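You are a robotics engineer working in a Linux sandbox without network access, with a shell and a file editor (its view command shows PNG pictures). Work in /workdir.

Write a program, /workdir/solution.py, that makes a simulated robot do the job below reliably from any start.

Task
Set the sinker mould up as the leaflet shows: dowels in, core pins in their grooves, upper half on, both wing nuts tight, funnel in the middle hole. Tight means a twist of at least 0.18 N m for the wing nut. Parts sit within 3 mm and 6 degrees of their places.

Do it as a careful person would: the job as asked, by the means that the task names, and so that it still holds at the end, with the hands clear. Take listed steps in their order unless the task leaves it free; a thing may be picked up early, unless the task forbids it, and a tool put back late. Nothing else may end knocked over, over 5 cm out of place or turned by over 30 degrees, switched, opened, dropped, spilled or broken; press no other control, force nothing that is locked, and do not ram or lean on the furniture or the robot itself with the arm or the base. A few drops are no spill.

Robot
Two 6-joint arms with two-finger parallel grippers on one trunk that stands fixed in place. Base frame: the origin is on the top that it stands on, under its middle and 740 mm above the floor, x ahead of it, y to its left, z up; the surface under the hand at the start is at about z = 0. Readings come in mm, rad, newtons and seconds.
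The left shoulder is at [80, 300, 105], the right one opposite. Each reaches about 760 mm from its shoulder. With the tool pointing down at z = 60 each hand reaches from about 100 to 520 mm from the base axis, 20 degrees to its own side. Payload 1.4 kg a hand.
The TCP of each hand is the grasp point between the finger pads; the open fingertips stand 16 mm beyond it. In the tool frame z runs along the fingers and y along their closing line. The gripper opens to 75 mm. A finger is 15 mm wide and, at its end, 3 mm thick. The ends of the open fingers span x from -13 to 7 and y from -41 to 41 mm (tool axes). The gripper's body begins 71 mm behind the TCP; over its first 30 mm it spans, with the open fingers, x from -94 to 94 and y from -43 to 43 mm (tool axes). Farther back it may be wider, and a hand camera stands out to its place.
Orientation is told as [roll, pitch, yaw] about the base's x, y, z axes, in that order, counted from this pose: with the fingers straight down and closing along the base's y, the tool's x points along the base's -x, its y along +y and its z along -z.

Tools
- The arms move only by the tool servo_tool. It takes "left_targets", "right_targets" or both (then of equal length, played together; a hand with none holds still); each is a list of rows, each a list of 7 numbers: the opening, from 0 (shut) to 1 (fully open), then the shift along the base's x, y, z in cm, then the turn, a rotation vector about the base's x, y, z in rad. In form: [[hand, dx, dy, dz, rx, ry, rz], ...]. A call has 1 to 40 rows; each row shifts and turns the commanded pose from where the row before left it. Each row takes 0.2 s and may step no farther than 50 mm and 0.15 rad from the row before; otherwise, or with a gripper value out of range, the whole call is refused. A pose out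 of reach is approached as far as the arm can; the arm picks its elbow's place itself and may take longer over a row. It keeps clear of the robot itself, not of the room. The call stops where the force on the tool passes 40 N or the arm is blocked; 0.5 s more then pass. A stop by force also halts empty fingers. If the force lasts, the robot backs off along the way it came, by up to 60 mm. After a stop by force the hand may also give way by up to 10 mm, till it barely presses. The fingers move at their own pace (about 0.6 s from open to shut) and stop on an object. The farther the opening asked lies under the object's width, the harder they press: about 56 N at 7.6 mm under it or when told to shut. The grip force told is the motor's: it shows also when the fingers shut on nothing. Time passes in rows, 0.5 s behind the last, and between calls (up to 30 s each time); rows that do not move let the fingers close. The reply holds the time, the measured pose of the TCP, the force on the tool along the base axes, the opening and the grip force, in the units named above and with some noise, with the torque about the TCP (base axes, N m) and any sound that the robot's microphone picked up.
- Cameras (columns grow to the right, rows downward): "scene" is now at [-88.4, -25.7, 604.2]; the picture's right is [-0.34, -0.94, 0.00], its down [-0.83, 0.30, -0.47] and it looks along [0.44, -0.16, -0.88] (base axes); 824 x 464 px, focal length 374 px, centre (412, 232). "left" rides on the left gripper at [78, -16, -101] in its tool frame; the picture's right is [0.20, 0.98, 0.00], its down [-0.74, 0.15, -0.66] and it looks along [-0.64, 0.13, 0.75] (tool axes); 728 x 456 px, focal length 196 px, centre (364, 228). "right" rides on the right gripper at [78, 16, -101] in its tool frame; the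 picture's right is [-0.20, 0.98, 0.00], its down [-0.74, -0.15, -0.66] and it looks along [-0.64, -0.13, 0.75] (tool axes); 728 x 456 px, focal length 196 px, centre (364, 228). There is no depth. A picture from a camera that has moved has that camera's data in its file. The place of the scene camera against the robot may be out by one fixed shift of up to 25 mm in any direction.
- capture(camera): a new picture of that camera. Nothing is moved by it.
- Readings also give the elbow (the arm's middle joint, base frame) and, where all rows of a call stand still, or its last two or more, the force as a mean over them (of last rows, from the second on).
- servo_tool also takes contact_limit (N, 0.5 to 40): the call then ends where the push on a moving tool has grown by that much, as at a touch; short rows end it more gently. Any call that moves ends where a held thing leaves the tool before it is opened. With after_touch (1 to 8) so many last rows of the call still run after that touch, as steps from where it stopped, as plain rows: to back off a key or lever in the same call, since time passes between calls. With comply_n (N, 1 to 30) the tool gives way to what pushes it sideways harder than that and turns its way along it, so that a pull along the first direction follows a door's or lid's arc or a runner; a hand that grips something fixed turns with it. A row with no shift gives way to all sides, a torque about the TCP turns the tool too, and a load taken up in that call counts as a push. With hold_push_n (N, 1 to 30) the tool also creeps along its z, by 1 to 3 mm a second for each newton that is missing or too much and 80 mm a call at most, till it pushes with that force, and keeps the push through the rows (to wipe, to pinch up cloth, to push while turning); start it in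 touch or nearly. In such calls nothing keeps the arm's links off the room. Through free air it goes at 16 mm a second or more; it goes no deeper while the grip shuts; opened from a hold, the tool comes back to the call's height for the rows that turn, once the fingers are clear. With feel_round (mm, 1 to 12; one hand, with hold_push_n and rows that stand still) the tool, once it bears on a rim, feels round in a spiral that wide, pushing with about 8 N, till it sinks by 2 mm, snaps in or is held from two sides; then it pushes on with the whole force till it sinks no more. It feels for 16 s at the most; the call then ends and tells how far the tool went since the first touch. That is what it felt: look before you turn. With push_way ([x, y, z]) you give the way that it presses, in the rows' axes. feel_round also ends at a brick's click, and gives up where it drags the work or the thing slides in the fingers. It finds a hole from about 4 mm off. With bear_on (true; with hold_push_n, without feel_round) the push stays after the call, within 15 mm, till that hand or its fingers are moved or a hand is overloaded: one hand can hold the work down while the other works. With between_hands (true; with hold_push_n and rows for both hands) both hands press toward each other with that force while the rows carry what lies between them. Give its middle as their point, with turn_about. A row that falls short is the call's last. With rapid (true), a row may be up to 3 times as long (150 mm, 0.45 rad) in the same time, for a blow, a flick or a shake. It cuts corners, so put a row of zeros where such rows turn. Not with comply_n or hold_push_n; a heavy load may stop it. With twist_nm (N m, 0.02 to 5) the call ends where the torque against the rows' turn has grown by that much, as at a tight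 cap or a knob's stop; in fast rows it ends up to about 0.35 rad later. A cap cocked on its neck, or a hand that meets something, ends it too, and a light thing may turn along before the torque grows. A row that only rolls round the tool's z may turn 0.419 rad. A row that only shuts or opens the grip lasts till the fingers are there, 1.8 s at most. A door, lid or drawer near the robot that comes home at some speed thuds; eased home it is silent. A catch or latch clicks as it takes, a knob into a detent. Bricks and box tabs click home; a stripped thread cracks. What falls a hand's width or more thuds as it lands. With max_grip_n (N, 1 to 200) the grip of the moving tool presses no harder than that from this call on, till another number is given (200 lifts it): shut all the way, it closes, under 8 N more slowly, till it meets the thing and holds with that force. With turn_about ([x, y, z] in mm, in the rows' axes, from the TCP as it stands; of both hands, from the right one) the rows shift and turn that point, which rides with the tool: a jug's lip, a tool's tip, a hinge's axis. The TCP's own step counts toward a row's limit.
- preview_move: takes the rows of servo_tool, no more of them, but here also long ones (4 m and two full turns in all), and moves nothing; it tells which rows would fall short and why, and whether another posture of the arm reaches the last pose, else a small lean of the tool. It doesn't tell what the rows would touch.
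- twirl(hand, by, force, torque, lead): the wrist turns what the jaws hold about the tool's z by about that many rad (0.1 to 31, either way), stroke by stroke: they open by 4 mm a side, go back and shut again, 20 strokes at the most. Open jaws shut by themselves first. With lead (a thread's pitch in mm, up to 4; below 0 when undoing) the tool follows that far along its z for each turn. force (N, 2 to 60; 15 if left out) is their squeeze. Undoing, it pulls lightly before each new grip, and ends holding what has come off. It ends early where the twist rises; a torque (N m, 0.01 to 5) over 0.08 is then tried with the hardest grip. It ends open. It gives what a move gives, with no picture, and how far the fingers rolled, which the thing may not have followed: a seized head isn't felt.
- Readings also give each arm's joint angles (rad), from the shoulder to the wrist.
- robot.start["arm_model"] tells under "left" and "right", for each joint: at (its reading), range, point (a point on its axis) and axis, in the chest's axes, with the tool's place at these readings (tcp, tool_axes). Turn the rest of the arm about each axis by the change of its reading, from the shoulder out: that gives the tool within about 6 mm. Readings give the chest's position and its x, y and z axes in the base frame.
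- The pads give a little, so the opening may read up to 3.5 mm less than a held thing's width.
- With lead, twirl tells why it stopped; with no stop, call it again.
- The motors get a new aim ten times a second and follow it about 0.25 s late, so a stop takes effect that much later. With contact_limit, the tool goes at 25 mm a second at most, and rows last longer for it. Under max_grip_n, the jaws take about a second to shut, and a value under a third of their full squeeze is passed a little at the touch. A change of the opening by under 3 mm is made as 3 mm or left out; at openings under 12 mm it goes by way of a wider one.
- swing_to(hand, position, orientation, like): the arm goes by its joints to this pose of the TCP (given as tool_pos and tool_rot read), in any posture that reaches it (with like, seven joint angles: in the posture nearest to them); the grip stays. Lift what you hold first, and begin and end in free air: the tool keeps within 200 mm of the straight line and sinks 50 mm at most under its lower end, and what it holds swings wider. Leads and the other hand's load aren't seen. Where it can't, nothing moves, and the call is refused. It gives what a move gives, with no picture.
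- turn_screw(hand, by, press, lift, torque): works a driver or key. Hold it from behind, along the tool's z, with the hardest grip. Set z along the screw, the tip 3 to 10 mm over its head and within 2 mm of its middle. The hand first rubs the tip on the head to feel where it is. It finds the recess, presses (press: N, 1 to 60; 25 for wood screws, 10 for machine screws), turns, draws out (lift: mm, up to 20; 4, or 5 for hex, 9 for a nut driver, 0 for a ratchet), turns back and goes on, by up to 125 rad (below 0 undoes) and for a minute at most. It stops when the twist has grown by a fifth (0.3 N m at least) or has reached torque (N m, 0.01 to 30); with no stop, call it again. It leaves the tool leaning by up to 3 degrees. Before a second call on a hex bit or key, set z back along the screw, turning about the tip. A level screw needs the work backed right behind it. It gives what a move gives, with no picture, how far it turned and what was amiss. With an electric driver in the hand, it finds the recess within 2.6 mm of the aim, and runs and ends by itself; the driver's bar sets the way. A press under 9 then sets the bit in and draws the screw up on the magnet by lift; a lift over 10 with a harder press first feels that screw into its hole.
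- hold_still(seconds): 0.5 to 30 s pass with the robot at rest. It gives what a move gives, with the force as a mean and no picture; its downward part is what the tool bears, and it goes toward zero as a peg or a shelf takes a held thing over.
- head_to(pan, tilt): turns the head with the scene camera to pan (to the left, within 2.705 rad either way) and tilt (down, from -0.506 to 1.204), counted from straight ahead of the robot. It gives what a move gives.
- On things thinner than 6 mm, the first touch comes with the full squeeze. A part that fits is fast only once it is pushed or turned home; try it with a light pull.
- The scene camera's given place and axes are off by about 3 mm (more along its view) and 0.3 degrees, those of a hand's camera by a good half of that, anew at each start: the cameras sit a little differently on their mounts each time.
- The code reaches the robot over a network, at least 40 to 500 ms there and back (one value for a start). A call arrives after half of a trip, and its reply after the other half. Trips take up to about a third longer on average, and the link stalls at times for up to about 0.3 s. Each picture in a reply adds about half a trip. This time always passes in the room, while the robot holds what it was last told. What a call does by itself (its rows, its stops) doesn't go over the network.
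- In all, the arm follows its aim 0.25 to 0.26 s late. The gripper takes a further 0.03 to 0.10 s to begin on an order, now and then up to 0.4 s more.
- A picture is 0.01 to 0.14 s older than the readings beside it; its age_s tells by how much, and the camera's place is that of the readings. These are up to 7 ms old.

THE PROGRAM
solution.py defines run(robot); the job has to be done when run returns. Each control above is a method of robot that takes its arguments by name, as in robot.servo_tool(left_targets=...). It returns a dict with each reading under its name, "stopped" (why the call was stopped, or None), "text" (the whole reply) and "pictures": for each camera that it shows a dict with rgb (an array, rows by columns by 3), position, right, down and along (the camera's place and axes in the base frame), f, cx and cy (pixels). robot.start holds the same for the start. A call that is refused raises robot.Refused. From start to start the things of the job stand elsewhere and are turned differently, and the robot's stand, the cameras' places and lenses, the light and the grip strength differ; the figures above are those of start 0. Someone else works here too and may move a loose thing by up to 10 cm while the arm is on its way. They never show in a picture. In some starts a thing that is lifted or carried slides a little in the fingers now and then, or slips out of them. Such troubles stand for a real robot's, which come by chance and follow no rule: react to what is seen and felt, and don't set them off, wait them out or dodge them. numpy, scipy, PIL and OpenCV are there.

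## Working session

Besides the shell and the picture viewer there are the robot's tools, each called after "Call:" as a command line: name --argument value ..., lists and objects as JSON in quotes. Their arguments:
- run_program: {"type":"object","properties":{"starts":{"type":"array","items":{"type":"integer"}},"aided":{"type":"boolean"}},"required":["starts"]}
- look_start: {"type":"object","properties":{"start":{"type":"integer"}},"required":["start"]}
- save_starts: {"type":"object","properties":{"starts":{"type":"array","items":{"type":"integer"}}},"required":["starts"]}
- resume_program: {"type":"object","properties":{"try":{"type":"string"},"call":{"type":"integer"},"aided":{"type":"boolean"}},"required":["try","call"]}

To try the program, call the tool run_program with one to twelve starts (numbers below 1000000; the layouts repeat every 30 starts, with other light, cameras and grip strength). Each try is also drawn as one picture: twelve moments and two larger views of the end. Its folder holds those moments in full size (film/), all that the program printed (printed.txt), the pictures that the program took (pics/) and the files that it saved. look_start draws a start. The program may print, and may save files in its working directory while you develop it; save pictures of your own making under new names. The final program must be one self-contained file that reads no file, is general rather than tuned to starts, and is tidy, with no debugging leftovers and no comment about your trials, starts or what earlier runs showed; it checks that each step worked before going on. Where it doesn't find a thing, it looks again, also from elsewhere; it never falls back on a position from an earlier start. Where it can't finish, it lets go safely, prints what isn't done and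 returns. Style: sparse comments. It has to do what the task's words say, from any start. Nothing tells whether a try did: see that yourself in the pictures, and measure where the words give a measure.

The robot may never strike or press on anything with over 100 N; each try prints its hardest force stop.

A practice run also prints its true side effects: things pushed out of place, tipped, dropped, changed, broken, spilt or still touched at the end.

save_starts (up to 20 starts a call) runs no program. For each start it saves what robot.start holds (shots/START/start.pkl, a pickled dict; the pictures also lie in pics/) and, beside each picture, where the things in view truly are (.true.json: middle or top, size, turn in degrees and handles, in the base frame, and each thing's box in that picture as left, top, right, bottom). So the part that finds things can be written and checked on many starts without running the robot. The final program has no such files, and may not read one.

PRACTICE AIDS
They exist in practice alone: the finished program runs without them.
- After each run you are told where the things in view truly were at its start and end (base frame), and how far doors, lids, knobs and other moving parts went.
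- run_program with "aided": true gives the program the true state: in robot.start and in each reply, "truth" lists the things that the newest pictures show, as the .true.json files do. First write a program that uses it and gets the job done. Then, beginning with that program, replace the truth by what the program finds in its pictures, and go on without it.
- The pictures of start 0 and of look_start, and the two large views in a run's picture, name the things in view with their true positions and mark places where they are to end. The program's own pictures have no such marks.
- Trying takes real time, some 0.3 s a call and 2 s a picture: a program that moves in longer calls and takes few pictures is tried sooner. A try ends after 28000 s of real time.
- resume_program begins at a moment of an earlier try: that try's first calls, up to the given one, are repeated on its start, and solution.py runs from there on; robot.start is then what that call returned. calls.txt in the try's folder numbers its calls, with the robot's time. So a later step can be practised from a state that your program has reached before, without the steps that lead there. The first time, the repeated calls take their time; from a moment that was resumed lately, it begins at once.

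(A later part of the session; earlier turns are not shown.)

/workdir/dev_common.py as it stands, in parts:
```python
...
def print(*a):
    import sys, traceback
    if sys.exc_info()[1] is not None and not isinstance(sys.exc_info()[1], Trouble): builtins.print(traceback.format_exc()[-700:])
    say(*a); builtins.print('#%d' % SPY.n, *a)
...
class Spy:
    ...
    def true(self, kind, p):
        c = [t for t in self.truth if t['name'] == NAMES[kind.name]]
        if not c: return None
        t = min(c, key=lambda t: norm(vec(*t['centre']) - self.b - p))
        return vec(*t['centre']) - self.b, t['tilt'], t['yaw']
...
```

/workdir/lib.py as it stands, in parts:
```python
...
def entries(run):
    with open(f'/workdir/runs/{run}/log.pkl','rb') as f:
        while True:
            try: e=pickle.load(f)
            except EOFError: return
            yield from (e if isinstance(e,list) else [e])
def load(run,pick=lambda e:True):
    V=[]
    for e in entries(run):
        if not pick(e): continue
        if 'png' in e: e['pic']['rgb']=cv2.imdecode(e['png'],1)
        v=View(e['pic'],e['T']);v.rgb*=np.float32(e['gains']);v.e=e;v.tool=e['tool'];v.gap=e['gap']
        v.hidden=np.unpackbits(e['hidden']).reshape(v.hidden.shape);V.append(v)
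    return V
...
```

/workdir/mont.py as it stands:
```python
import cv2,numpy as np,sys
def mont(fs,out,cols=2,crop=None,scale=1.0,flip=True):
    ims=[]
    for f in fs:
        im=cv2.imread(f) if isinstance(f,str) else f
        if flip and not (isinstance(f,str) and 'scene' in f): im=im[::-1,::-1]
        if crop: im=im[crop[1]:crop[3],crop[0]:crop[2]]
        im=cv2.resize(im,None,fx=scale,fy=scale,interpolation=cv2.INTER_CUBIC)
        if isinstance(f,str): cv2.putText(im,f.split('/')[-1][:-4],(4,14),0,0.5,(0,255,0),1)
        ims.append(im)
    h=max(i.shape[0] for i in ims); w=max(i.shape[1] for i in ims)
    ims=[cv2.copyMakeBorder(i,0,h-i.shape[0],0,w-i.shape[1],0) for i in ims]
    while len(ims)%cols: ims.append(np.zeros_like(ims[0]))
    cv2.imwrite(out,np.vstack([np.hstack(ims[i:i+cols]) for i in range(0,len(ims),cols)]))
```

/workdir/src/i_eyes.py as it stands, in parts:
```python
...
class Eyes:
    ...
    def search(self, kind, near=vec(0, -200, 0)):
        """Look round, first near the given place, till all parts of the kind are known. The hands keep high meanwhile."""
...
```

Call:
run_program --starts '[243,241,245,246,250,261,263]' --aided true

```text
start 243: the program ran to its end; ended at 1217 s after 803 calls; force stops 0; side effects: none; picture: runs/041_start243/film.png
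truly, at the start (base frame, mm): core pin middle [267.0, 260.0, 28.0], turned -90.0 degrees; core pin middle [267.0, 210.0, 28.0], turned -90.0 degrees; core pin middle [382.0, 260.0, 28.0], turned -90.0 degrees; core pin middle [382.0, 210.0, 28.0], turned -90.0 degrees; steel dowel middle [373.0, -245.0, 14.0], turned 123.0 degrees; steel dowel middle [461.0, -137.0, 28.0], turned 157.0 degrees; upper mould half middle [405.0, 50.0, 30.0], turned -90.0 degrees; pouring funnel middle [484.0, 14.0, 33.0], turned 164.0 degrees; wing nut middle [172.0, -104.0, 9.0], turned 4.0 degrees; wing nut middle [183.0, -218.0, 11.0], turned 176.0 degrees; casting board middle [340.0, 50.0, 14.0], turned -90.0 degrees; sinker mould middle [266.0, 50.0, 49.0], turned -90.0 degrees; mould leaflet middle [632.0, 61.0, 133.0], turned -90.0 degrees
truly, at the end (base frame, mm): core pin middle [258.0, 66.0, 52.0], turned -89.0 degrees; core pin middle [258.0, 0.0, 52.0], turned -90.0 degrees; core pin middle [258.0, 100.0, 52.0], turned -90.0 degrees; core pin middle [259.0, 34.0, 52.0], turned -90.0 degrees; steel dowel middle [264.0, 118.0, 54.0], turned 132.0 degrees; steel dowel middle [296.0, -18.0, 54.0], turned -166.0 degrees; upper mould half middle [279.0, 50.0, 61.0], turned -90.0 degrees; pouring funnel middle [279.0, 51.0, 78.0], turned 15.0 degrees; wing nut middle [280.0, -35.0, 81.0], turned -146.0 degrees; wing nut middle [280.0, 135.0, 81.0], turned -77.0 degrees
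#516 Setback: the wing nut slipped out of the fingers.
#803 The mould is set up.

start 241: the program ran to its end; ended at 1161 s after 774 calls; force stops 0; side effects: none; picture: runs/041_start241/film.png
truly, at the start (base frame, mm): core pin middle [217.0, 210.0, 28.0], turned -90.0 degrees; core pin middle [217.0, 160.0, 28.0], turned -90.0 degrees; core pin middle [332.0, 210.0, 28.0], turned -90.0 degrees; core pin middle [332.0, 160.0, 28.0], turned -90.0 degrees; steel dowel middle [398.0, -280.0, 14.0], turned -172.0 degrees; steel dowel middle [295.0, -134.0, 28.0], turned -177.0 degrees; upper mould half middle [355.0, 0.0, 30.0], turned -90.0 degrees; pouring funnel middle [271.0, -214.0, 33.0], turned -64.0 degrees; wing nut middle [419.0, -249.0, 22.0], turned 171.0 degrees; wing nut middle [126.0, -195.0, 8.0], turned -57.0 degrees; mould leaflet middle [565.0, 9.0, 133.0], turned -92.0 degrees; casting board middle [290.0, 0.0, 14.0], turned -90.0 degrees; sinker mould middle [216.0, 0.0, 49.0], turned -90.0 degrees
truly, at the end (base frame, mm): core pin middle [209.0, 16.0, 52.0], turned -90.0 degrees; core pin middle [208.0, -49.0, 52.0], turned -90.0 degrees; core pin middle [208.0, 50.0, 52.0], turned -91.0 degrees; core pin middle [208.0, -16.0, 52.0], turned -91.0 degrees; steel dowel middle [214.0, 68.0, 54.0], turned -55.0 degrees; upper mould half middle [230.0, -1.0, 61.0], turned -90.0 degrees; pouring funnel middle [229.0, 0.0, 78.0], turned -137.0 degrees; wing nut middle [230.0, 85.0, 81.0], turned 110.0 degrees; wing nut middle [230.0, -85.0, 81.0], turned -139.0 degrees
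#774 The mould is set up.

start 245: the program ran to its end; ended at 1353 s after 813 calls; force stops 0; side effects: none; picture: runs/041_start245/film.png
truly, at the start (base frame, mm): core pin middle [267.0, 210.0, 28.0], turned -90.0 degrees; core pin middle [267.0, 160.0, 28.0], turned -90.0 degrees; core pin middle [382.0, 210.0, 28.0], turned -90.0 degrees; core pin middle [382.0, 160.0, 28.0], turned -90.0 degrees; steel dowel middle [169.0, -234.0, 14.0], turned -50.0 degrees; steel dowel middle [467.0, -180.0, 28.0], turned -78.0 degrees; upper mould half middle [405.0, 0.0, 30.0], turned -90.0 degrees; pouring funnel middle [388.0, -246.0, 33.0], turned 14.0 degrees; wing nut middle [241.0, -258.0, 22.0], turned -20.0 degrees; wing nut middle [163.0, -133.0, 8.0], turned 56.0 degrees; casting board middle [340.0, 0.0, 14.0], turned -90.0 degrees; sinker mould middle [266.0, 0.0, 49.0], turned -90.0 degrees; mould leaflet middle [613.0, -1.0, 133.0], turned -87.0 degrees
truly, at the end (base frame, mm): core pin middle [258.0, 16.0, 52.0], turned -90.0 degrees; core pin middle [258.0, -50.0, 52.0], turned -90.0 degrees; core pin middle [259.0, 49.0, 52.0], turned -90.0 degrees; core pin middle [258.0, -17.0, 52.0], turned -90.0 degrees; steel dowel middle [264.0, 68.0, 54.0], turned 119.0 degrees; upper mould half middle [280.0, -1.0, 61.0], turned -90.0 degrees; pouring funnel middle [280.0, -1.0, 78.0], turned 38.0 degrees; wing nut middle [280.0, 85.0, 81.0], turned 125.0 degrees; wing nut middle [280.0, -85.0, 81.0], turned 26.0 degrees
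#813 The mould is set up.

start 246: the program ran to its end; ended at 1146 s after 755 calls; force stops 0; side effects: none; picture: runs/041_start246/film.png
truly, at the start (base frame, mm): core pin middle [267.0, 210.0, 28.0], turned -90.0 degrees; core pin middle [267.0, 160.0, 28.0], turned -90.0 degrees; core pin middle [382.0, 210.0, 28.0], turned -90.0 degrees; core pin middle [382.0, 160.0, 28.0], turned -90.0 degrees; steel dowel middle [165.0, -206.0, 14.0], turned 103.0 degrees; steel dowel middle [373.0, -284.0, 14.0], turned -7.0 degrees; upper mould half middle [405.0, 0.0, 30.0], turned -90.0 degrees; pouring funnel middle [296.0, -251.0, 33.0], turned 177.0 degrees; wing nut middle [475.0, -176.0, 22.0], turned -136.0 degrees; wing nut middle [486.0, -112.0, 22.0], turned -86.0 degrees; casting board middle [340.0, 0.0, 14.0], turned -90.0 degrees; sinker mould middle [266.0, 0.0, 49.0], turned -90.0 degrees; mould leaflet middle [618.0, -1.0, 133.0], turned -90.0 degrees
truly, at the end (base frame, mm): core pin middle [259.0, 17.0, 52.0], turned -90.0 degrees; core pin middle [258.0, -50.0, 52.0], turned -90.0 degrees; core pin middle [258.0, 50.0, 52.0], turned -91.0 degrees; core pin middle [259.0, -16.0, 52.0], turned -90.0 degrees; steel dowel middle [264.0, 68.0, 54.0], turned 1.0 degrees; upper mould half middle [279.0, 0.0, 61.0], turned -90.0 degrees; pouring funnel middle [279.0, 0.0, 78.0], turned 106.0 degrees; wing nut middle [280.0, 85.0, 81.0], turned 36.0 degrees; wing nut middle [280.0, -85.0, 81.0], turned -153.0 degrees
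#755 The mould is set up.

start 250: the program ran to its end; ended at 1268 s after 802 calls; force stops 0; side effects: none; picture: runs/041_start250/film.png
truly, at the start (base frame, mm): core pin middle [267.0, 210.0, 28.0], turned -90.0 degrees; core pin middle [267.0, 160.0, 28.0], turned -90.0 degrees; core pin middle [382.0, 210.0, 28.0], turned -90.0 degrees; core pin middle [382.0, 160.0, 28.0], turned -90.0 degrees; steel dowel middle [361.0, -314.0, 14.0], turned -75.0 degrees; steel dowel middle [156.0, -193.0, 14.0], turned 147.0 degrees; upper mould half middle [405.0, 0.0, 30.0], turned -90.0 degrees; pouring funnel middle [206.0, -283.0, 19.0], turned -175.0 degrees; wing nut middle [201.0, -158.0, 22.0], turned 22.0 degrees; wing nut middle [315.0, -250.0, 22.0], turned -61.0 degrees; casting board middle [340.0, 0.0, 14.0], turned -90.0 degrees; sinker mould middle [266.0, 0.0, 49.0], turned -90.0 degrees; mould leaflet middle [605.0, 4.0, 133.0], turned -90.0 degrees
truly, at the end (base frame, mm): core pin middle [258.0, 16.0, 52.0], turned -90.0 degrees; core pin middle [257.0, -50.0, 52.0], turned -90.0 degrees; core pin middle [258.0, 50.0, 52.0], turned -91.0 degrees; core pin middle [257.0, -16.0, 52.0], turned -91.0 degrees; steel dowel middle [264.0, 68.0, 54.0], turned -51.0 degrees; upper mould half middle [280.0, -1.0, 61.0], turned -91.0 degrees; pouring funnel middle [280.0, 0.0, 78.0], turned -175.0 degrees; wing nut middle [280.0, -85.0, 81.0], turned -153.0 degrees; wing nut middle [280.0, 85.0, 81.0], turned -63.0 degrees
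#326 Setback: the hand does not get to the wing nut.
#802 The mould is set up.

start 261: the program ran to its end; ended at 1268 s after 751 calls; force stops 0; side effects: none; picture: runs/041_start261/film.png
truly, at the start (base frame, mm): core pin middle [267.0, 110.0, 28.0], turned -90.0 degrees; core pin middle [267.0, 60.0, 28.0], turned -90.0 degrees; core pin middle [382.0, 110.0, 28.0], turned -90.0 degrees; core pin middle [382.0, 60.0, 28.0], turned -90.0 degrees; steel dowel middle [179.0, 41.0, 14.0], turned -125.0 degrees; steel dowel middle [209.0, -335.0, 28.0], turned 99.0 degrees; upper mould half middle [405.0, -100.0, 30.0], turned -90.0 degrees; pouring funnel middle [486.0, -226.0, 33.0], turned -108.0 degrees; wing nut middle [512.0, -79.0, 8.0], turned -128.0 degrees; wing nut middle [298.0, -411.0, 8.0], turned -17.0 degrees; casting board middle [340.0, -100.0, 14.0], turned -90.0 degrees; sinker mould middle [266.0, -100.0, 49.0], turned -90.0 degrees; mould leaflet middle [628.0, -163.0, 133.0], turned -91.0 degrees
truly, at the end (base frame, mm): core pin middle [257.0, -84.0, 52.0], turned -90.0 degrees; core pin middle [258.0, -150.0, 52.0], turned -90.0 degrees; core pin middle [258.0, -51.0, 52.0], turned -90.0 degrees; core pin middle [258.0, -117.0, 52.0], turned -90.0 degrees; steel dowel middle [296.0, -168.0, 54.0], turned 61.0 degrees; upper mould half middle [280.0, -101.0, 61.0], turned -90.0 degrees; pouring funnel middle [280.0, -100.0, 78.0], turned -146.0 degrees; wing nut middle [280.0, -15.0, 81.0], turned -145.0 degrees; wing nut middle [280.0, -185.0, 81.0], turned -169.0 degrees
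#751 The mould is set up.

start 263: the program ran to its end; ended at 1154 s after 767 calls; force stops 0; side effects: none; picture: runs/041_start263/film.png
truly, at the start (base frame, mm): core pin middle [267.0, 210.0, 28.0], turned -90.0 degrees; core pin middle [267.0, 160.0, 28.0], turned -90.0 degrees; core pin middle [382.0, 210.0, 28.0], turned -90.0 degrees; core pin middle [382.0, 160.0, 28.0], turned -90.0 degrees; steel dowel middle [210.0, -177.0, 28.0], turned -174.0 degrees; steel dowel middle [408.0, -279.0, 14.0], turned 94.0 degrees; upper mould half middle [405.0, 0.0, 30.0], turned -90.0 degrees; pouring funnel middle [168.0, -198.0, 19.0], turned 81.0 degrees; wing nut middle [367.0, -219.0, 22.0], turned -94.0 degrees; wing nut middle [268.0, -290.0, 8.0], turned 120.0 degrees; casting board middle [340.0, 0.0, 14.0], turned -90.0 degrees; sinker mould middle [266.0, 0.0, 49.0], turned -90.0 degrees; mould leaflet middle [612.0, -3.0, 133.0], turned -90.0 degrees
truly, at the end (base frame, mm): core pin middle [259.0, 16.0, 52.0], turned -90.0 degrees; core pin middle [259.0, -49.0, 52.0], turned -90.0 degrees; core pin middle [258.0, 50.0, 52.0], turned -90.0 degrees; core pin middle [259.0, -17.0, 52.0], turned -90.0 degrees; steel dowel middle [264.0, 68.0, 54.0], turned 106.0 degrees; upper mould half middle [280.0, -1.0, 61.0], turned -90.0 degrees; pouring funnel middle [279.0, 0.0, 78.0], turned -76.0 degrees; wing nut middle [280.0, -85.0, 81.0], turned -161.0 degrees; wing nut middle [280.0, 85.0, 81.0], turned 117.0 degrees
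#767 The mould is set up.
```

```bash
cd /workdir; grep -h "REACH\|SHORT" runs/041*/notes.txt | cut -c1-150 | head; cat > t_pin.py <<'EOF'
exec(open('lib.py').read())
import sys,re
for run in sys.argv[1:]:
    last={}; H={}
    for e in entries(run):
        for t in e['truth']:
            if t['name']=='core pin' and 51<t['centre'][2]<53 and t['centre'][0]>-95:
                k=round(t['centre'][1]/16.5); c=int(t['centre'][0])
                if last.get(k)!=c: H.setdefault(k,[]).append('%d@%d'%(c,e['n']))
                last[k]=c
    t=open(f'runs/{run}/notes.txt').read()
    print(run,'upper@',re.search(r'#(\d+) in upper',t).group(1),'strokes@',re.findall(r'#(\d+) stroke end',t)[::12],' | '.join(' '.join(h) for k,h in sorted(H.items())))
EOF
python3 t_pin.py 041_start250 041_start261 041_start245 041_start243 041_start241; grep -E "pushed|laid core|examine core pin.*\[-8" runs/041_start250/notes.txt | cut -c1-120 | head -24; python3 -c "
import json,glob
print(json.load(open(glob.glob('shots/0/pics/*scene.true.json')[0]))[0])"
```

```text
   #297 REACH right hand rm can: row 26 (row 26: the arm would meet the robot's body; short by 15.0 mm and 0.0 rad)
041_start250 upper@ 295 strokes@ ['427', '656'] -83@141 | -85@174 -83@180 | -81@213 -82@442 | -84@239 -82@245
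041_start261 upper@ 300 strokes@ ['392', '606', '709'] -82@160 | -81@192 -82@419 | -84@219 -82@226 -83@304 | -82@264
041_start245 upper@ 298 strokes@ ['418', '668'] -82@156 | -82@193 -81@257 -82@421 | -82@225 | -84@251 -81@257
041_start243 upper@ 273 strokes@ ['397', '643'] -81@140 -82@694 | -84@166 -81@172 | -81@204 -82@490 | -81@237 -82@646
041_start241 upper@ 286 strokes@ ['415', '633'] -85@138 -82@144 | -82@177 | -84@207 -81@213 | -84@243 -82@249
#141 laid core pin 0.00 [-82.  -49.8  52.2] t90 | err [1.  0.2 0.2] t90
#142 pushed core pin 0.00 [-80.4 -49.1  52.2] t90 | err [2.6 0.9 0.2] t90 [-1.1  1.2  0.1]
#147 examine core pin 0.77 [-82.  -51.5  48.9] t88 | err [ 1.  -1.5 -3.1] t90
#149 examine core pin 0.77 [-83.2 -50.2  52.5] t90 | err [-0.2 -0.2  0.5] t90
#174 laid core pin 0.00 [-83.8 -16.8  51.9] t90 | err [ 1.2  0.2 -0.1] t90
#175 pushed core pin 0.00 [-82.7 -15.9  51.9] t90 | err [ 2.3  1.1 -0.1] t90 [-1.7  1.9 -0.4]
#176 pushed core pin 0.00 [-80.3 -15.7  52. ] t90 | err [ 4.7  1.3 -0. ] t90 [-1.3  1.7  0.9]
#180 examine core pin 0.75 [-80.4 -15.7  47.2] t90 | err [ 2.6  0.3 -4.8] t90
#182 examine core pin 0.74 [-82.4 -16.3  51.6] t91 | err [ 0.6 -0.3 -0.4] t90
#206 laid core pin 0.00 [-82.9  15.4  52.9] t90 | err [ 1.1  0.4 -1.1] t89
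#207 pushed core pin 0.00 [-81.3  16.4  53. ] t90 | err [ 2.7  1.4 -1. ] t89 [-0.4  0.1  1. ]
#208 pushed core pin 0.00 [-81.2  16.7  52.3] t90 | err [ 2.8  1.7 -1.7] t89 [-1.9  1.3  0.6]
#209 pushed core pin 0.00 [-79.2  17.3  51.8] t90 | err [ 4.8  2.3 -2.2] t89 [-1.1  1.5  0.1]
#215 examine core pin 0.75 [-81.1  16.1  51.4] t91 | err [-0.1  0.1 -0.6] t90
#239 laid core pin 0.00 [-82.8  50.1  52.2] t90 | err [1.2 0.1 0.2] t89
#240 pushed core pin 0.00 [-81.6  50.4  52.3] t90 | err [2.4 0.4 0.3] t89 [-1.3  0.8  1.2]
#241 pushed core pin 0.00 [-80.1  50.2  52. ] t90 | err [ 3.9  0.2 -0. ] t89 [-0.9  1.1  0.7]
#247 examine core pin 0.75 [-82.1  50.1  51.6] t91 | err [-0.1  0.1 -0.4] t90Traceback (most recent call last):
  File "<string>", line 3, in <module>
    print(json.load(open(glob.glob('shots/0/pics/*scene.true.json')[0]))[0])
          ~~~~~~~~~~~~~~~~~~~~~~~~~~~~~~~~~~~~~~~~~~~~~~~~~~~~~~~~~~~~~~^^^
KeyError: 0
```

```bash
cd /workdir && ls && wc -l src/*.py && cat mk.sh final.py ed.py
```

```text
G.pkl
G2.pkl
__pycache__
ba0.py
ba1.py
ba2.py
dev_common.py
dev_exp1.py
dev_exp10.py
dev_exp11.py
dev_exp12.py
dev_exp2.py
dev_exp3.py
dev_exp4.py
dev_exp5.py
dev_exp6.py
dev_exp7.py
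dev_exp8.py
dev_exp9.py
dev_sab.py
dev_sab2.py
ed.py
em.py
f.sh
final.py
fing.py
lib.py
mk.sh
mont.py
o.png
pics
reg.pkl
runs
sh.sh
shots
solution.py
src
src_ctx5
src_ctx6
src_ctx7
src_ctx8
src_old
start0
t_169.py
t_173.py
t_45.py
t_a.py
t_a1.py
t_a2.py
t_a3.py
t_a4.py
t_a5.py
t_c.py
t_c2.py
t_ch.py
t_cov.py
t_d.py
t_d2.py
t_e.py
t_esc.py
t_f.py
t_g.py
t_gs.py
t_h.py
t_h2.py
t_kin.py
t_ns.py
t_p.py
t_pin.py
t_pl.py
t_reg.py
t_s2.py
t_s3.py
t_sc.py
t_scene.py
t_sh.py
t_sl.py
t_sp.py
t_st.py
t_up.py
t_v.py
t_x.py
   161 src/a_kin.py
   226 src/b_view.py
    52 src/c_board.py
   161 src/d_parts.py
   254 src/e_find.py
   212 src/f_hand.py
   221 src/g_bench.py
   241 src/h_plan.py
   162 src/i_eyes.py
   311 src/j_skill.py
   151 src/k_job.py
  2152 total
#!/bin/bash
cd /workdir; cat src/[a-y]_*.py "$@" > solution.py; python3 -m py_compile solution.py
import glob,re,sys
src=''.join(open(f).read() for f in sorted(glob.glob('/workdir/src/[a-y]_*.py')))
drop=re.compile(r'^\s*(note\(|state\(|say\(|mark\(self\)|if readings: say\(|view\.fit = |view\.jump = |before = hand\.T$)')
out='\n'.join(l for l in src.split('\n') if not drop.match(l))
open(sys.argv[1] if len(sys.argv)>1 else '/workdir/solution.py','w').write(out)
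compile(out,'solution.py','exec')
def sub(f,a,b,n=1):
    s=open('src/'+f).read(); assert s.count(a)>=1,(f,a); open('src/'+f,'w').write(s.replace(a,b) if n==0 else s.replace(a,b,n))
def between(f,a,b,new):
    s=open('src/'+f).read(); i=s.index(a); j=s.index(b,i) if b else len(s); open('src/'+f,'w').write(s[:i]+new+s[j:])
```

```bash
cd /workdir && cat src/k_job.py
```

```text
# ---------------------------------------------------------------- the job

STEPS = [(kind, seat) for kind in (DOWEL, PIN, UPPER, NUT, FUNNEL) for seat in SEATS[kind]]
CLOSING = len(SEATS[DOWEL] + SEATS[PIN])
FAULTS = (Trouble, ArithmeticError, LookupError, ValueError, cv2.error)


def seated(part, seat):
    """Whether a part sits at this seat; a wing nut may still be high on its stud."""
    kind, off = part.kind, part.place - seat[:3, 3]
    options = seat @ kind.alike
    if kind is UPPER:
        turn = norm(rotvec(options @ inv(part.T))).min()
    else:
        turn = np.arccos(np.minimum(options[:, :3, 2] @ part.T[:3, 2], 1)).min()
    if seat is UPPER_REST:
        return norm(off) < 10 and turn < 0.1
    if kind is NUT:
        return norm(off[:2]) < 2.5 and off[2] < 12 and turn < 0.2
    return norm(off * (1, 1, 0.7)) < 2.2 and turn < (0.03 if kind is UPPER else 0.085)


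def grooved(part, seat):
    """Whether a pin lies in this seat's groove, though not far enough in."""
    off = part.place - seat[:3, 3]
    return part.kind is PIN and -25 < off[0] < 0 and norm(off[1:] * (1, 0.6)) < 2.2 and part.T[0, 2] > 0.99


class Job:
    def __init__(self, robot):
        self.bench = Bench(robot)
        self.eyes = Eyes(self.bench)
        self.filled = [None] * len(STEPS)

    def first_move(self, part, seat, shunned):
        hands, relief = self.bench.hands, self.bench.relief([part])
        goal = goal_station(hands, part.kind, seat)
        if grooved(part, seat):
            return cheapest(hands, relief, Station(PIN, levelled(PIN, part.T, relief), 0), [(goal, 0)], shunned)
        if part.kind is PIN and self.filled[CLOSING]:
            raise Trouble('a core pin has left its groove in the closed mould')
        return plan(hands, relief, part.T, goal, shunned)

    def next_part(self, kind, seat, shunned):
        """A loose part of the kind, freshly looked at, and the first move for it; no move if it is at the seat."""
        bench = self.bench
        if all(part.done for part in bench.every(kind)) and not self.eyes.search(kind):
            raise Gone('a %s cannot be found' % kind.name)
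        loose = [part for part in bench.every(kind) if not part.done]
        for part in sorted(loose, key=lambda part: (not part.handled, norm(part.place - seat[:3, 3]))):
            unsure = part.handled or kind is NUT or not part.views
            if unsure and not (self.eyes.examine(part) or part.handled and self.eyes.examine(part)):
                self.eyes.find_again(part)
                raise Lost('the %s was not where it had been' % kind.name)
            if seated(part, seat):
                return part, None
            move = self.first_move(part, seat, shunned)
            if move:
                return part, move
            part.views, part.refusals = [], part.refusals + 1
        raise NoWay('no grip reaches the %s' % kind.name)

    def fill(self, kind, seat):
        """Bring a part of this kind to the seat, by as many moves as it takes.

        If the upper half does not get on at the first go, it is cleared away and None is given: what lies under it
        has to be checked first.
        """
        shunned, setbacks, moves = [], 0, 0
        while moves < (3 if kind is UPPER else 20):
            carry = None
            try:
                part, move = self.next_part(kind, seat, shunned)
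                part.handled = True
                if move and moves and seat is UPPER_SEAT:
                    if abs(part.place[0] - MOULD_X) < 90:
                        self.fill(UPPER, UPPER_REST).done = False
                    return None
                if move:
                    say('PLAN', kind.name, '%.1f' % move.cost, move.hand.side, move.width, show(move.start @ move.grip), '->', show(move.end @ move.grip), move.station.final)
                    carry = Carry(self.eyes, part, move)
                    carry.take()
                    moves += 1
                    carry.put()
                    shunned = []
                    continue
                if kind is NUT and not part.tight:
                    Tightening(self.eyes, part, seat).run()
                    part.tight = True
                    continue
                if kind is NUT and part.place[2] > seat[2, 3] + 2.5:
                    part.tight = False
                    raise Trouble('the wing nut is stuck above its seat')
                part.done, part.views = True, []
                return part
            except FAULTS as trouble:
                print('Setback: %s.' % trouble)
                setbacks += 1
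                if carry:
                    shunned.append(move.start @ move.grip)
                    carry.give_up()
                if setbacks > 10 or isinstance(trouble, Gone):
                    raise
        raise Trouble('the %s does not stay in its place' % kind.name)

    def review(self):
        """Look over what is in place and could still move; what has shifted counts as not done. True if nothing has."""
        views, count, closed = [], self.filled.count(None), self.filled[CLOSING]
        for _ in range(2):
            views += [view for view in [self.eyes.glance(vec(MOULD_X - 15, 0, MOULD_TOP), 90, None, views)] if view]
        for k, (part, (kind, seat)) in enumerate(zip(self.filled, STEPS)):
            if part and not (closed and kind in (DOWEL, UPPER)):
                part.groove = seat if closed and kind is PIN else None
                part.done = self.eyes.confirm(part, views) or (self.eyes.examine(part) and seated(part, seat))
                if not part.done:
                    self.filled[k], part.tight = None, False
        return self.filled.count(None) == count

    def run(self):
        self.eyes.survey()
        tries = [0] * len(STEPS)
        while not (all(self.filled) and self.review()):
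            k = self.filled.index(None)
            if k != CLOSING or self.review():
                tries[k] += 1
                if tries[k] > 4:
                    raise Trouble('the %s does not stay in its place' % STEPS[k][0].name)
                self.filled[k] = self.fill(*STEPS[k])

    def finish(self):
        for hand in self.bench.hands:
            try:
                hand.grip(75)
                self.bench.park(hand)
            except Trouble as trouble:
                print('The %s hand is not parked: %s.' % (hand.side, trouble))


def run(robot):
    job = None
    try:
        job = Job(robot)
        job.run()
    except FAULTS as trouble:
        print('Cannot go on: %s.' % trouble)
    if job:
        job.finish()
    left = [kind.name for k, (kind, _) in enumerate(STEPS) if not (job and job.filled[k])]
    print('Not done: %s.' % ', '.join(left) if left else 'The mould is set up.')
```

```bash
cd /workdir && cat src/j_skill.py
```

```text
# ---------------------------------------------------------------- handling one part

ENTRY = {DOWEL: 9, UPPER: 33, FUNNEL: 12}
HOPS = np.vstack([0 * Z, 0 * Z, lathe((2.4, 0), n=6)[[0, 3, 1, 4, 2, 5]], 0 * Z, lathe((4.4, 0), n=10)])
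TWIST, PITCH, NUT_OPENING = 0.27, 1.25, 62


def squared(kind, held, width):
    """The pose in the hand that a part takes once the flat pads have closed on it."""
    grips = inv(kind.grips[kind.widths == width][:, None]) @ inv(kind.alike)
    lines = np.unique(grips[..., 1, :].reshape(-1, 4).round(3), axis=0)
    line = lines[(lines[:, :3] @ held[1, :3]).argmax()]
    if kind.round and abs(line[2]) < 0.5:
        line = np.r_[unit(held[1, :3] * (1, 1, 0)), 0]
    turn = swing(held[:3, :3] @ line[:3], Y)
    return pose(turn @ held[:3, :3], vec(held[0, 3], line[3], held[2, 3]))


def yaw_of(T, near):
    return near + wrap(np.arctan2(-T[0, 1], T[1, 1]) - near)


class Carry:
    """A part on its way in a hand."""

    def __init__(self, eyes, part, move):
        self.eyes, self.bench, self.part, self.move = eyes, eyes.bench, part, move
        self.hand, self.kind, self.held = move.hand, move.station.kind, None

    @property
    def T(self):
        return self.hand.T @ self.held

    def holding(self):
        return self.held is not None and self.hand.gap > max(self.gap - 4, 0.4 * self.gap)

    def look(self):
        if not self.holding():
            raise Lost('the %s slipped out of the fingers' % self.kind.name)
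        view = self.bench.look(self.hand, [apply(self.held, piece) for piece in self.kind.pieces], True)
        mark(self)
        return view

    def play(self, T, most=9):
        """The widest opening of the fingers that has room at this pose."""
        relief = self.bench.relief([self.part])
        for play in range(most, 3, -1):
            gap = min(self.move.width + 2 * play, 75)
            if relief.headroom(np.array([T, backed(T, 15)]), hand_cloud(gap), [4]).min() > 0.8:
                return gap
        return self.move.width + 2 * PLAY

    def close_in(self):
        """Bring the open fingers round the part and check by eye that it lies between them. Gives its pose."""
        bench, hand, part, move = self.bench, self.hand, self.part, self.move
        relief = bench.relief([part])
        grip = inv(levelled(self.kind, part.T, relief)) @ move.start @ move.grip
        low = self.kind in (NUT, DOWEL) and abs(part.T[2, 2]) < 0.7
        hand.opening = self.play(move.start @ move.grip, 5 if low else 9) / 75
        bench.travel(hand, backed(move.start @ move.grip))
        view = bench.look(hand)
        self.eyes.refresh(part, view)
        flat = levelled(self.kind, part.T, relief)
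        target = flat @ grip
        if low and self.kind is NUT:
            roll = 0.6 * gap_to(flat, part.T)[3:]
            target = nudged(flat, np.r_[20 * norm(roll) * Z - 1.7 * flat[:3, 2], roll]) @ grip
        shift = self.eyes.apparent(part, view)
        hand.straight(backed(shifted(target, shift), 22))
        for _ in range(3):
            hand.glide(shifted(target, shift), target[:3, 2], 15, 1.5, 1)
            room = relief.headroom(shifted(hand.T, -shift)[None], hand_cloud(hand.gap), [0])[0, 0]
            lower = np.clip(room, 0, 4.5) * low
            if lower:
                hand.sink(lower + (4 if self.kind is NUT else 1.5))
            shift = self.eyes.apparent(part, bench.look(hand))
            miss = apply(inv(shifted(target, shift - lower / 2 * Z)), hand.T[:3, 3])
            say('#%d' % SPY.n, 'at grip %.1f' % room, 'miss', miss.round(1), 'shift', shift.round(1), 'roll %.0f' % np.degrees(np.arcsin(part.T[2, 0])))
            if abs(miss[1]) < (1.1 if low else 2) and norm(miss) < 3.5 or norm(miss) > 12:
                break
        if norm(miss) > 6 or low and abs(miss[1]) > 2.8:
            raise Missed('the hand does not get to the %s' % self.kind.name)
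        return shifted(flat, shift)

    def take(self):
        hand, part, move = self.hand, self.part, self.move
        T = self.close_in()
        before = hand.T
        hand.grip(0, self.kind.force)
        state('shut %d' % move.width, hand, before)
        if abs(hand.gap + 1.5 - move.width) > 3 if self.kind is part.kind else hand.gap < 0.8:
            raise Missed('the fingers closed to %.0f mm on the %s' % (hand.gap, self.kind.name))
        self.held, self.gap = squared(self.kind, inv(hand.T) @ T, move.width), hand.gap
        self.origin = self.T
        self.look()
        part.T = None
        hand.straight(shifted(hand.T, move.lift * Z))
        self.look()
        note('lifted', part, 0, self.T, self.held[:3, 3])

    def bring(self, T):
        self.bench.travel(self.hand, T @ inv(self.held), load=[apply(self.held, self.kind.cloud)])
        self.look()
        note('brought', self.part, 0, self.T)

    def aligned(self, end):
        """Of the poses that look the same as this one, the one that keeps the hand nearest to the planned pose."""
        options = end @ self.kind.alike
        return options[norm((options @ inv(self.held) - end @ self.move.grip)[:, :3, :3].reshape(-1, 9)).argmin()]

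    def aim(self, T):
        """Come down to T, look, and come down again if that shows the part to be off."""
        for _ in range(2):
            self.hand.glide(T @ inv(self.held), -Z)
            self.look()
            note('hover', self.part, 0, self.T, (self.T - T)[:3, 3].round(1))
            if norm((self.T - T)[:2, 3]) < 0.95:
                return
        self.hand.glide(T @ inv(self.held), -Z)

    def insert(self, end, entry, least=4.5):
        """Lower the part to its end pose; entry is how far above that it meets the rim. If it does, try beside."""
        hand = self.hand
        for k, offset in enumerate(HOPS):
            hover = shifted(end, offset + (entry + 3) * Z)
            self.aim(hover) if k < 2 else hand.glide(hover @ inv(self.held), -Z)
            hand.sink(self.T[2, 3] - end[2, 3] - max(entry - 9, 0))
            state('sunk' + ' AGAIN' * bool(k), hand, end @ inv(self.held))
            if not self.holding():
                raise Lost('the %s slipped out of the fingers' % self.kind.name)
            if self.T[2, 3] - end[2, 3] < entry - least:
                if entry > 9:
                    hand.sink(entry - 9)
                self.look()
                note('in', self.part, 0, self.T)
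                return
            hand.sink(-14)
        raise Trouble('the %s does not go in' % self.kind.name)

    def lay(self, end):
        self.hand.glide(shifted(end, 5 * Z) @ inv(self.held), -Z)
        self.hand.sink(self.T[2, 3] - end[2, 3] + 1)
        state('laid', self.hand, end @ inv(self.held))
        self.look()
        note('laid', self.part, 0, self.T)

    def slide_home(self, x):
        """Push a pin along its groove till the ferrule nears the mould."""
        for _ in range(4):
            left = x - self.T[0, 3]
            if left > 0:
                self.hand.straight(shifted(self.hand.T, max(min(left + 1.2, 3), left - 1) * X), 1.5)
                note('pushed', self.part, 0, self.T, self.hand.force)

    def start_thread(self, point):
        """Set the nut on its stud and give it the first half turn."""
        middle = free_yaws(self.hand, point).mean()

        def nut(yaw, z):
            R = hand_pose((0, 0, 0), yaw)[:3, :3] @ self.held[:3, :3]
            return pose(swing(R[:, 2], Z) @ R, (*point[:2], z))

        self.bring(nut(middle + np.pi / 2, point[2] + 16))
        self.insert(nut(middle + np.pi / 2, point[2] - 9), 9, 3.5)
        z = self.T[2, 3]
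        self.hand.through([nut(yaw, z) @ inv(self.held) for yaw in middle + degrees(83, -90, -7.5)], twist_nm=0.2)
        state('turned', self.hand)

    def put(self):
        kind, final, end = self.kind, self.move.station.final, self.aligned(self.move.end)
        if final and kind is NUT:
            self.start_thread(end[:3, 3])
        elif final and kind in ENTRY:
            self.bring(shifted(end, (ENTRY[kind] + 16) * Z))
            self.insert(end, ENTRY[kind])
        else:
            if self.move.lift:
                self.bring(shifted(end, 16 * Z))
                self.lay(end)
            if final:
                self.slide_home(self.move.station.rest[0, 3] + 0.8)
        self.release()

    def release(self):
        hand = self.hand
        self.part.T, self.held = self.T, None
        hand.grip(max(self.play(hand.T), hand.gap + 4))
        hand.withdraw(BACK_OFF)

    def put_back(self):
        """Set the part down where it came from or on a free spot, or else right here."""
        hand, relief = self.hand, self.bench.relief()
        hand.sink(-25)
        ends = np.array([self.origin] + [grounded(self.kind, pose(R, spot), relief)
                                         for R in about(Z, circle(12)) @ self.origin[:3, :3]
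                                         for spot in free_spots([hand], relief, self.kind, 4)])
        costs = stance_costs(hand, ends @ inv(self.held), self.move.width, 20, relief) + np.sign(np.arange(len(ends)))
        for k in np.argsort(costs)[:min(np.isfinite(costs).sum(), 5)]:
            try:
                self.bring(shifted(ends[k], 16 * Z))
            except NoWay:
                continue
            return self.lay(ends[k])
        room = relief.headroom(hand.T[None], np.vstack([hand_cloud(hand.gap), apply(self.held, self.kind.cloud)]), [2])
        return hand.sink(max(room[0, 0], 0))

    def give_up(self):
        """Put down what is still held, let go and draw the hand back."""
        if self.holding() and self.move.lift:
            self.part.T = None
            try:
                self.put_back()
            except Trouble as trouble:
                print('Setback: %s.' % trouble)
        if self.held is not None:
            self.release()
        else:
            self.hand.grip(max(self.play(self.hand.T), self.hand.gap + 4))
            self.hand.withdraw(25)


class Tightening:
    """Runs a wing nut down its stud by half turns, holding it at the wing tips."""

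    def __init__(self, eyes, part, seat):
        self.eyes, self.bench, self.part, self.seat = eyes, eyes.bench, part, seat[:3, 3]
        self.hand = min(turners(self.bench.hands, self.seat), key=lambda hand: norm(hand.foot() - self.seat))
        self.middle, self.drag = free_yaws(self.hand, self.seat).mean(), None

    def over(self, yaw, rise=0.0):
        return hand_pose((*self.seat[:2], self.part.place[2] + 11 + rise), yaw)

    def wings(self):
        """The hand's yaw at which the pads meet the wing tips, with a long stroke ahead and the wings leading a little."""
        yaw = np.arctan2(self.part.T[1, 0], self.part.T[0, 0]) + np.pi / 2 + 0.07
        return self.middle + 0.4 + wrap(yaw - self.middle - 0.4, np.pi)

    def yaw(self):
        return yaw_of(self.hand.T, self.middle)

    def arc(self, yaw, rise=0.0):
        return [self.over(a, rise) for a in np.linspace(self.yaw(), yaw, int(abs(yaw - self.yaw()) / 0.125) + 2)]

    def turn_to(self, yaw, **options):
        """Turn with the nut. The stud holds the hand in place, so correcting its place would only strain the arm."""
        start, *poses = self.arc(yaw)
        self.hand.through(poses, start, **options)

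    def take_hold(self):
        hand, part = self.hand, self.part
        hand.through(self.arc(self.wings(), 9))
        views = self.eyes.clear_views(part, [self.bench.look(hand)])
        T = fit(views, NUT, part.T, THREADED)
        if agreement(views, NUT, T) < 0.65:
            T = max((fit(views, NUT, part.T @ pose(about(Z, yaw)), THREADED) for yaw in degrees(0, 165, 15)),
                    key=lambda T: agreement(views, NUT, T))
        note('stroke', part, agreement(views, NUT, T), T, np.degrees(gap_to(part.T, T)[5]).round(1))
        if agreement(views, NUT, T) < 0.45:
            raise Lost('the wing nut is not as expected on its stud')
        part.T = pose(swing(T[:3, 2], Z) @ T[:3, :3], (*self.seat[:2], max(T[2, 3], self.seat[2])))
        for _ in range(3):
            hand.through(self.arc(self.wings(), 9)[1:-1] + [self.over(self.wings())])
            miss = (hand.T - self.over(0))[:3, 3]
            say('hold', miss.round(1))
            if norm(miss[:2]) < 3 and abs(miss[2]) < 3:
                break
        hand.grip(0, 200)
        if abs(hand.gap - 37.7) > 2.5:
            raise Missed('the fingers closed to %.0f mm on the wing nut' % hand.gap)

    def stroke(self):
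        """Turn as far as the wrist goes. True once the nut is tight. The arm's own drag is measured while it runs free."""
        hand, end, start = self.hand, self.middle - np.pi / 2, self.yaw()
        height, readings, twists = self.part.place[2] - self.seat[2], [], [0.0, 0.0]
        measuring = self.drag is None and height > 3
        if height > 1.5 and not measuring:
            self.turn_to(end, twist_nm=0.15)
        while len(readings) < 40 and self.yaw() > end + 0.12 and hand.gap > 33:
            self.turn_to(max(self.yaw() - (0.2 if twists[-1] < 0.08 else 0.08), end), rest=2)
            readings.append((self.yaw(), hand.torque[2]))
            twists.append(hand.torque[2] - (0.08 if self.drag is None else np.polyval(self.drag, self.yaw())))
            if min(twists[-1], twists[-2] + 0.05) > TWIST:
                break
        if readings: say('twists', np.array([t for _, t in readings]), hand.gap, hand.force)
        tight = max(min(b, a + 0.05) for a, b in zip(twists, twists[1:])) > TWIST - 0.05 * (hand.gap <= 33)
        if measuring and len(readings) > 8 and not tight:
            self.drag = np.polyfit(*zip(*readings), 2)
        turned = start - self.yaw()
        state('stroke end', hand, self.over(self.yaw()))
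        self.part.T = nudged(self.part.T, np.r_[-PITCH * turned / (2 * np.pi) * Z, -turned * Z])
        hand.grip(NUT_OPENING)
        state('opened', hand, self.over(self.yaw()))
        return tight

    def run(self):
        hand = self.hand
        hand.opening = NUT_OPENING / 75
        self.bench.travel(hand, backed(self.over(self.wings())))
        self.eyes.refresh(self.part, self.bench.look(hand))
        try:
            for _ in range(24):
                self.take_hold()
                if self.stroke():
                    return
            raise Trouble('the wing nut does not get tight')
        finally:
            if hand.gap < 50:
                hand.grip(NUT_OPENING)
            hand.withdraw(BACK_OFF)
```

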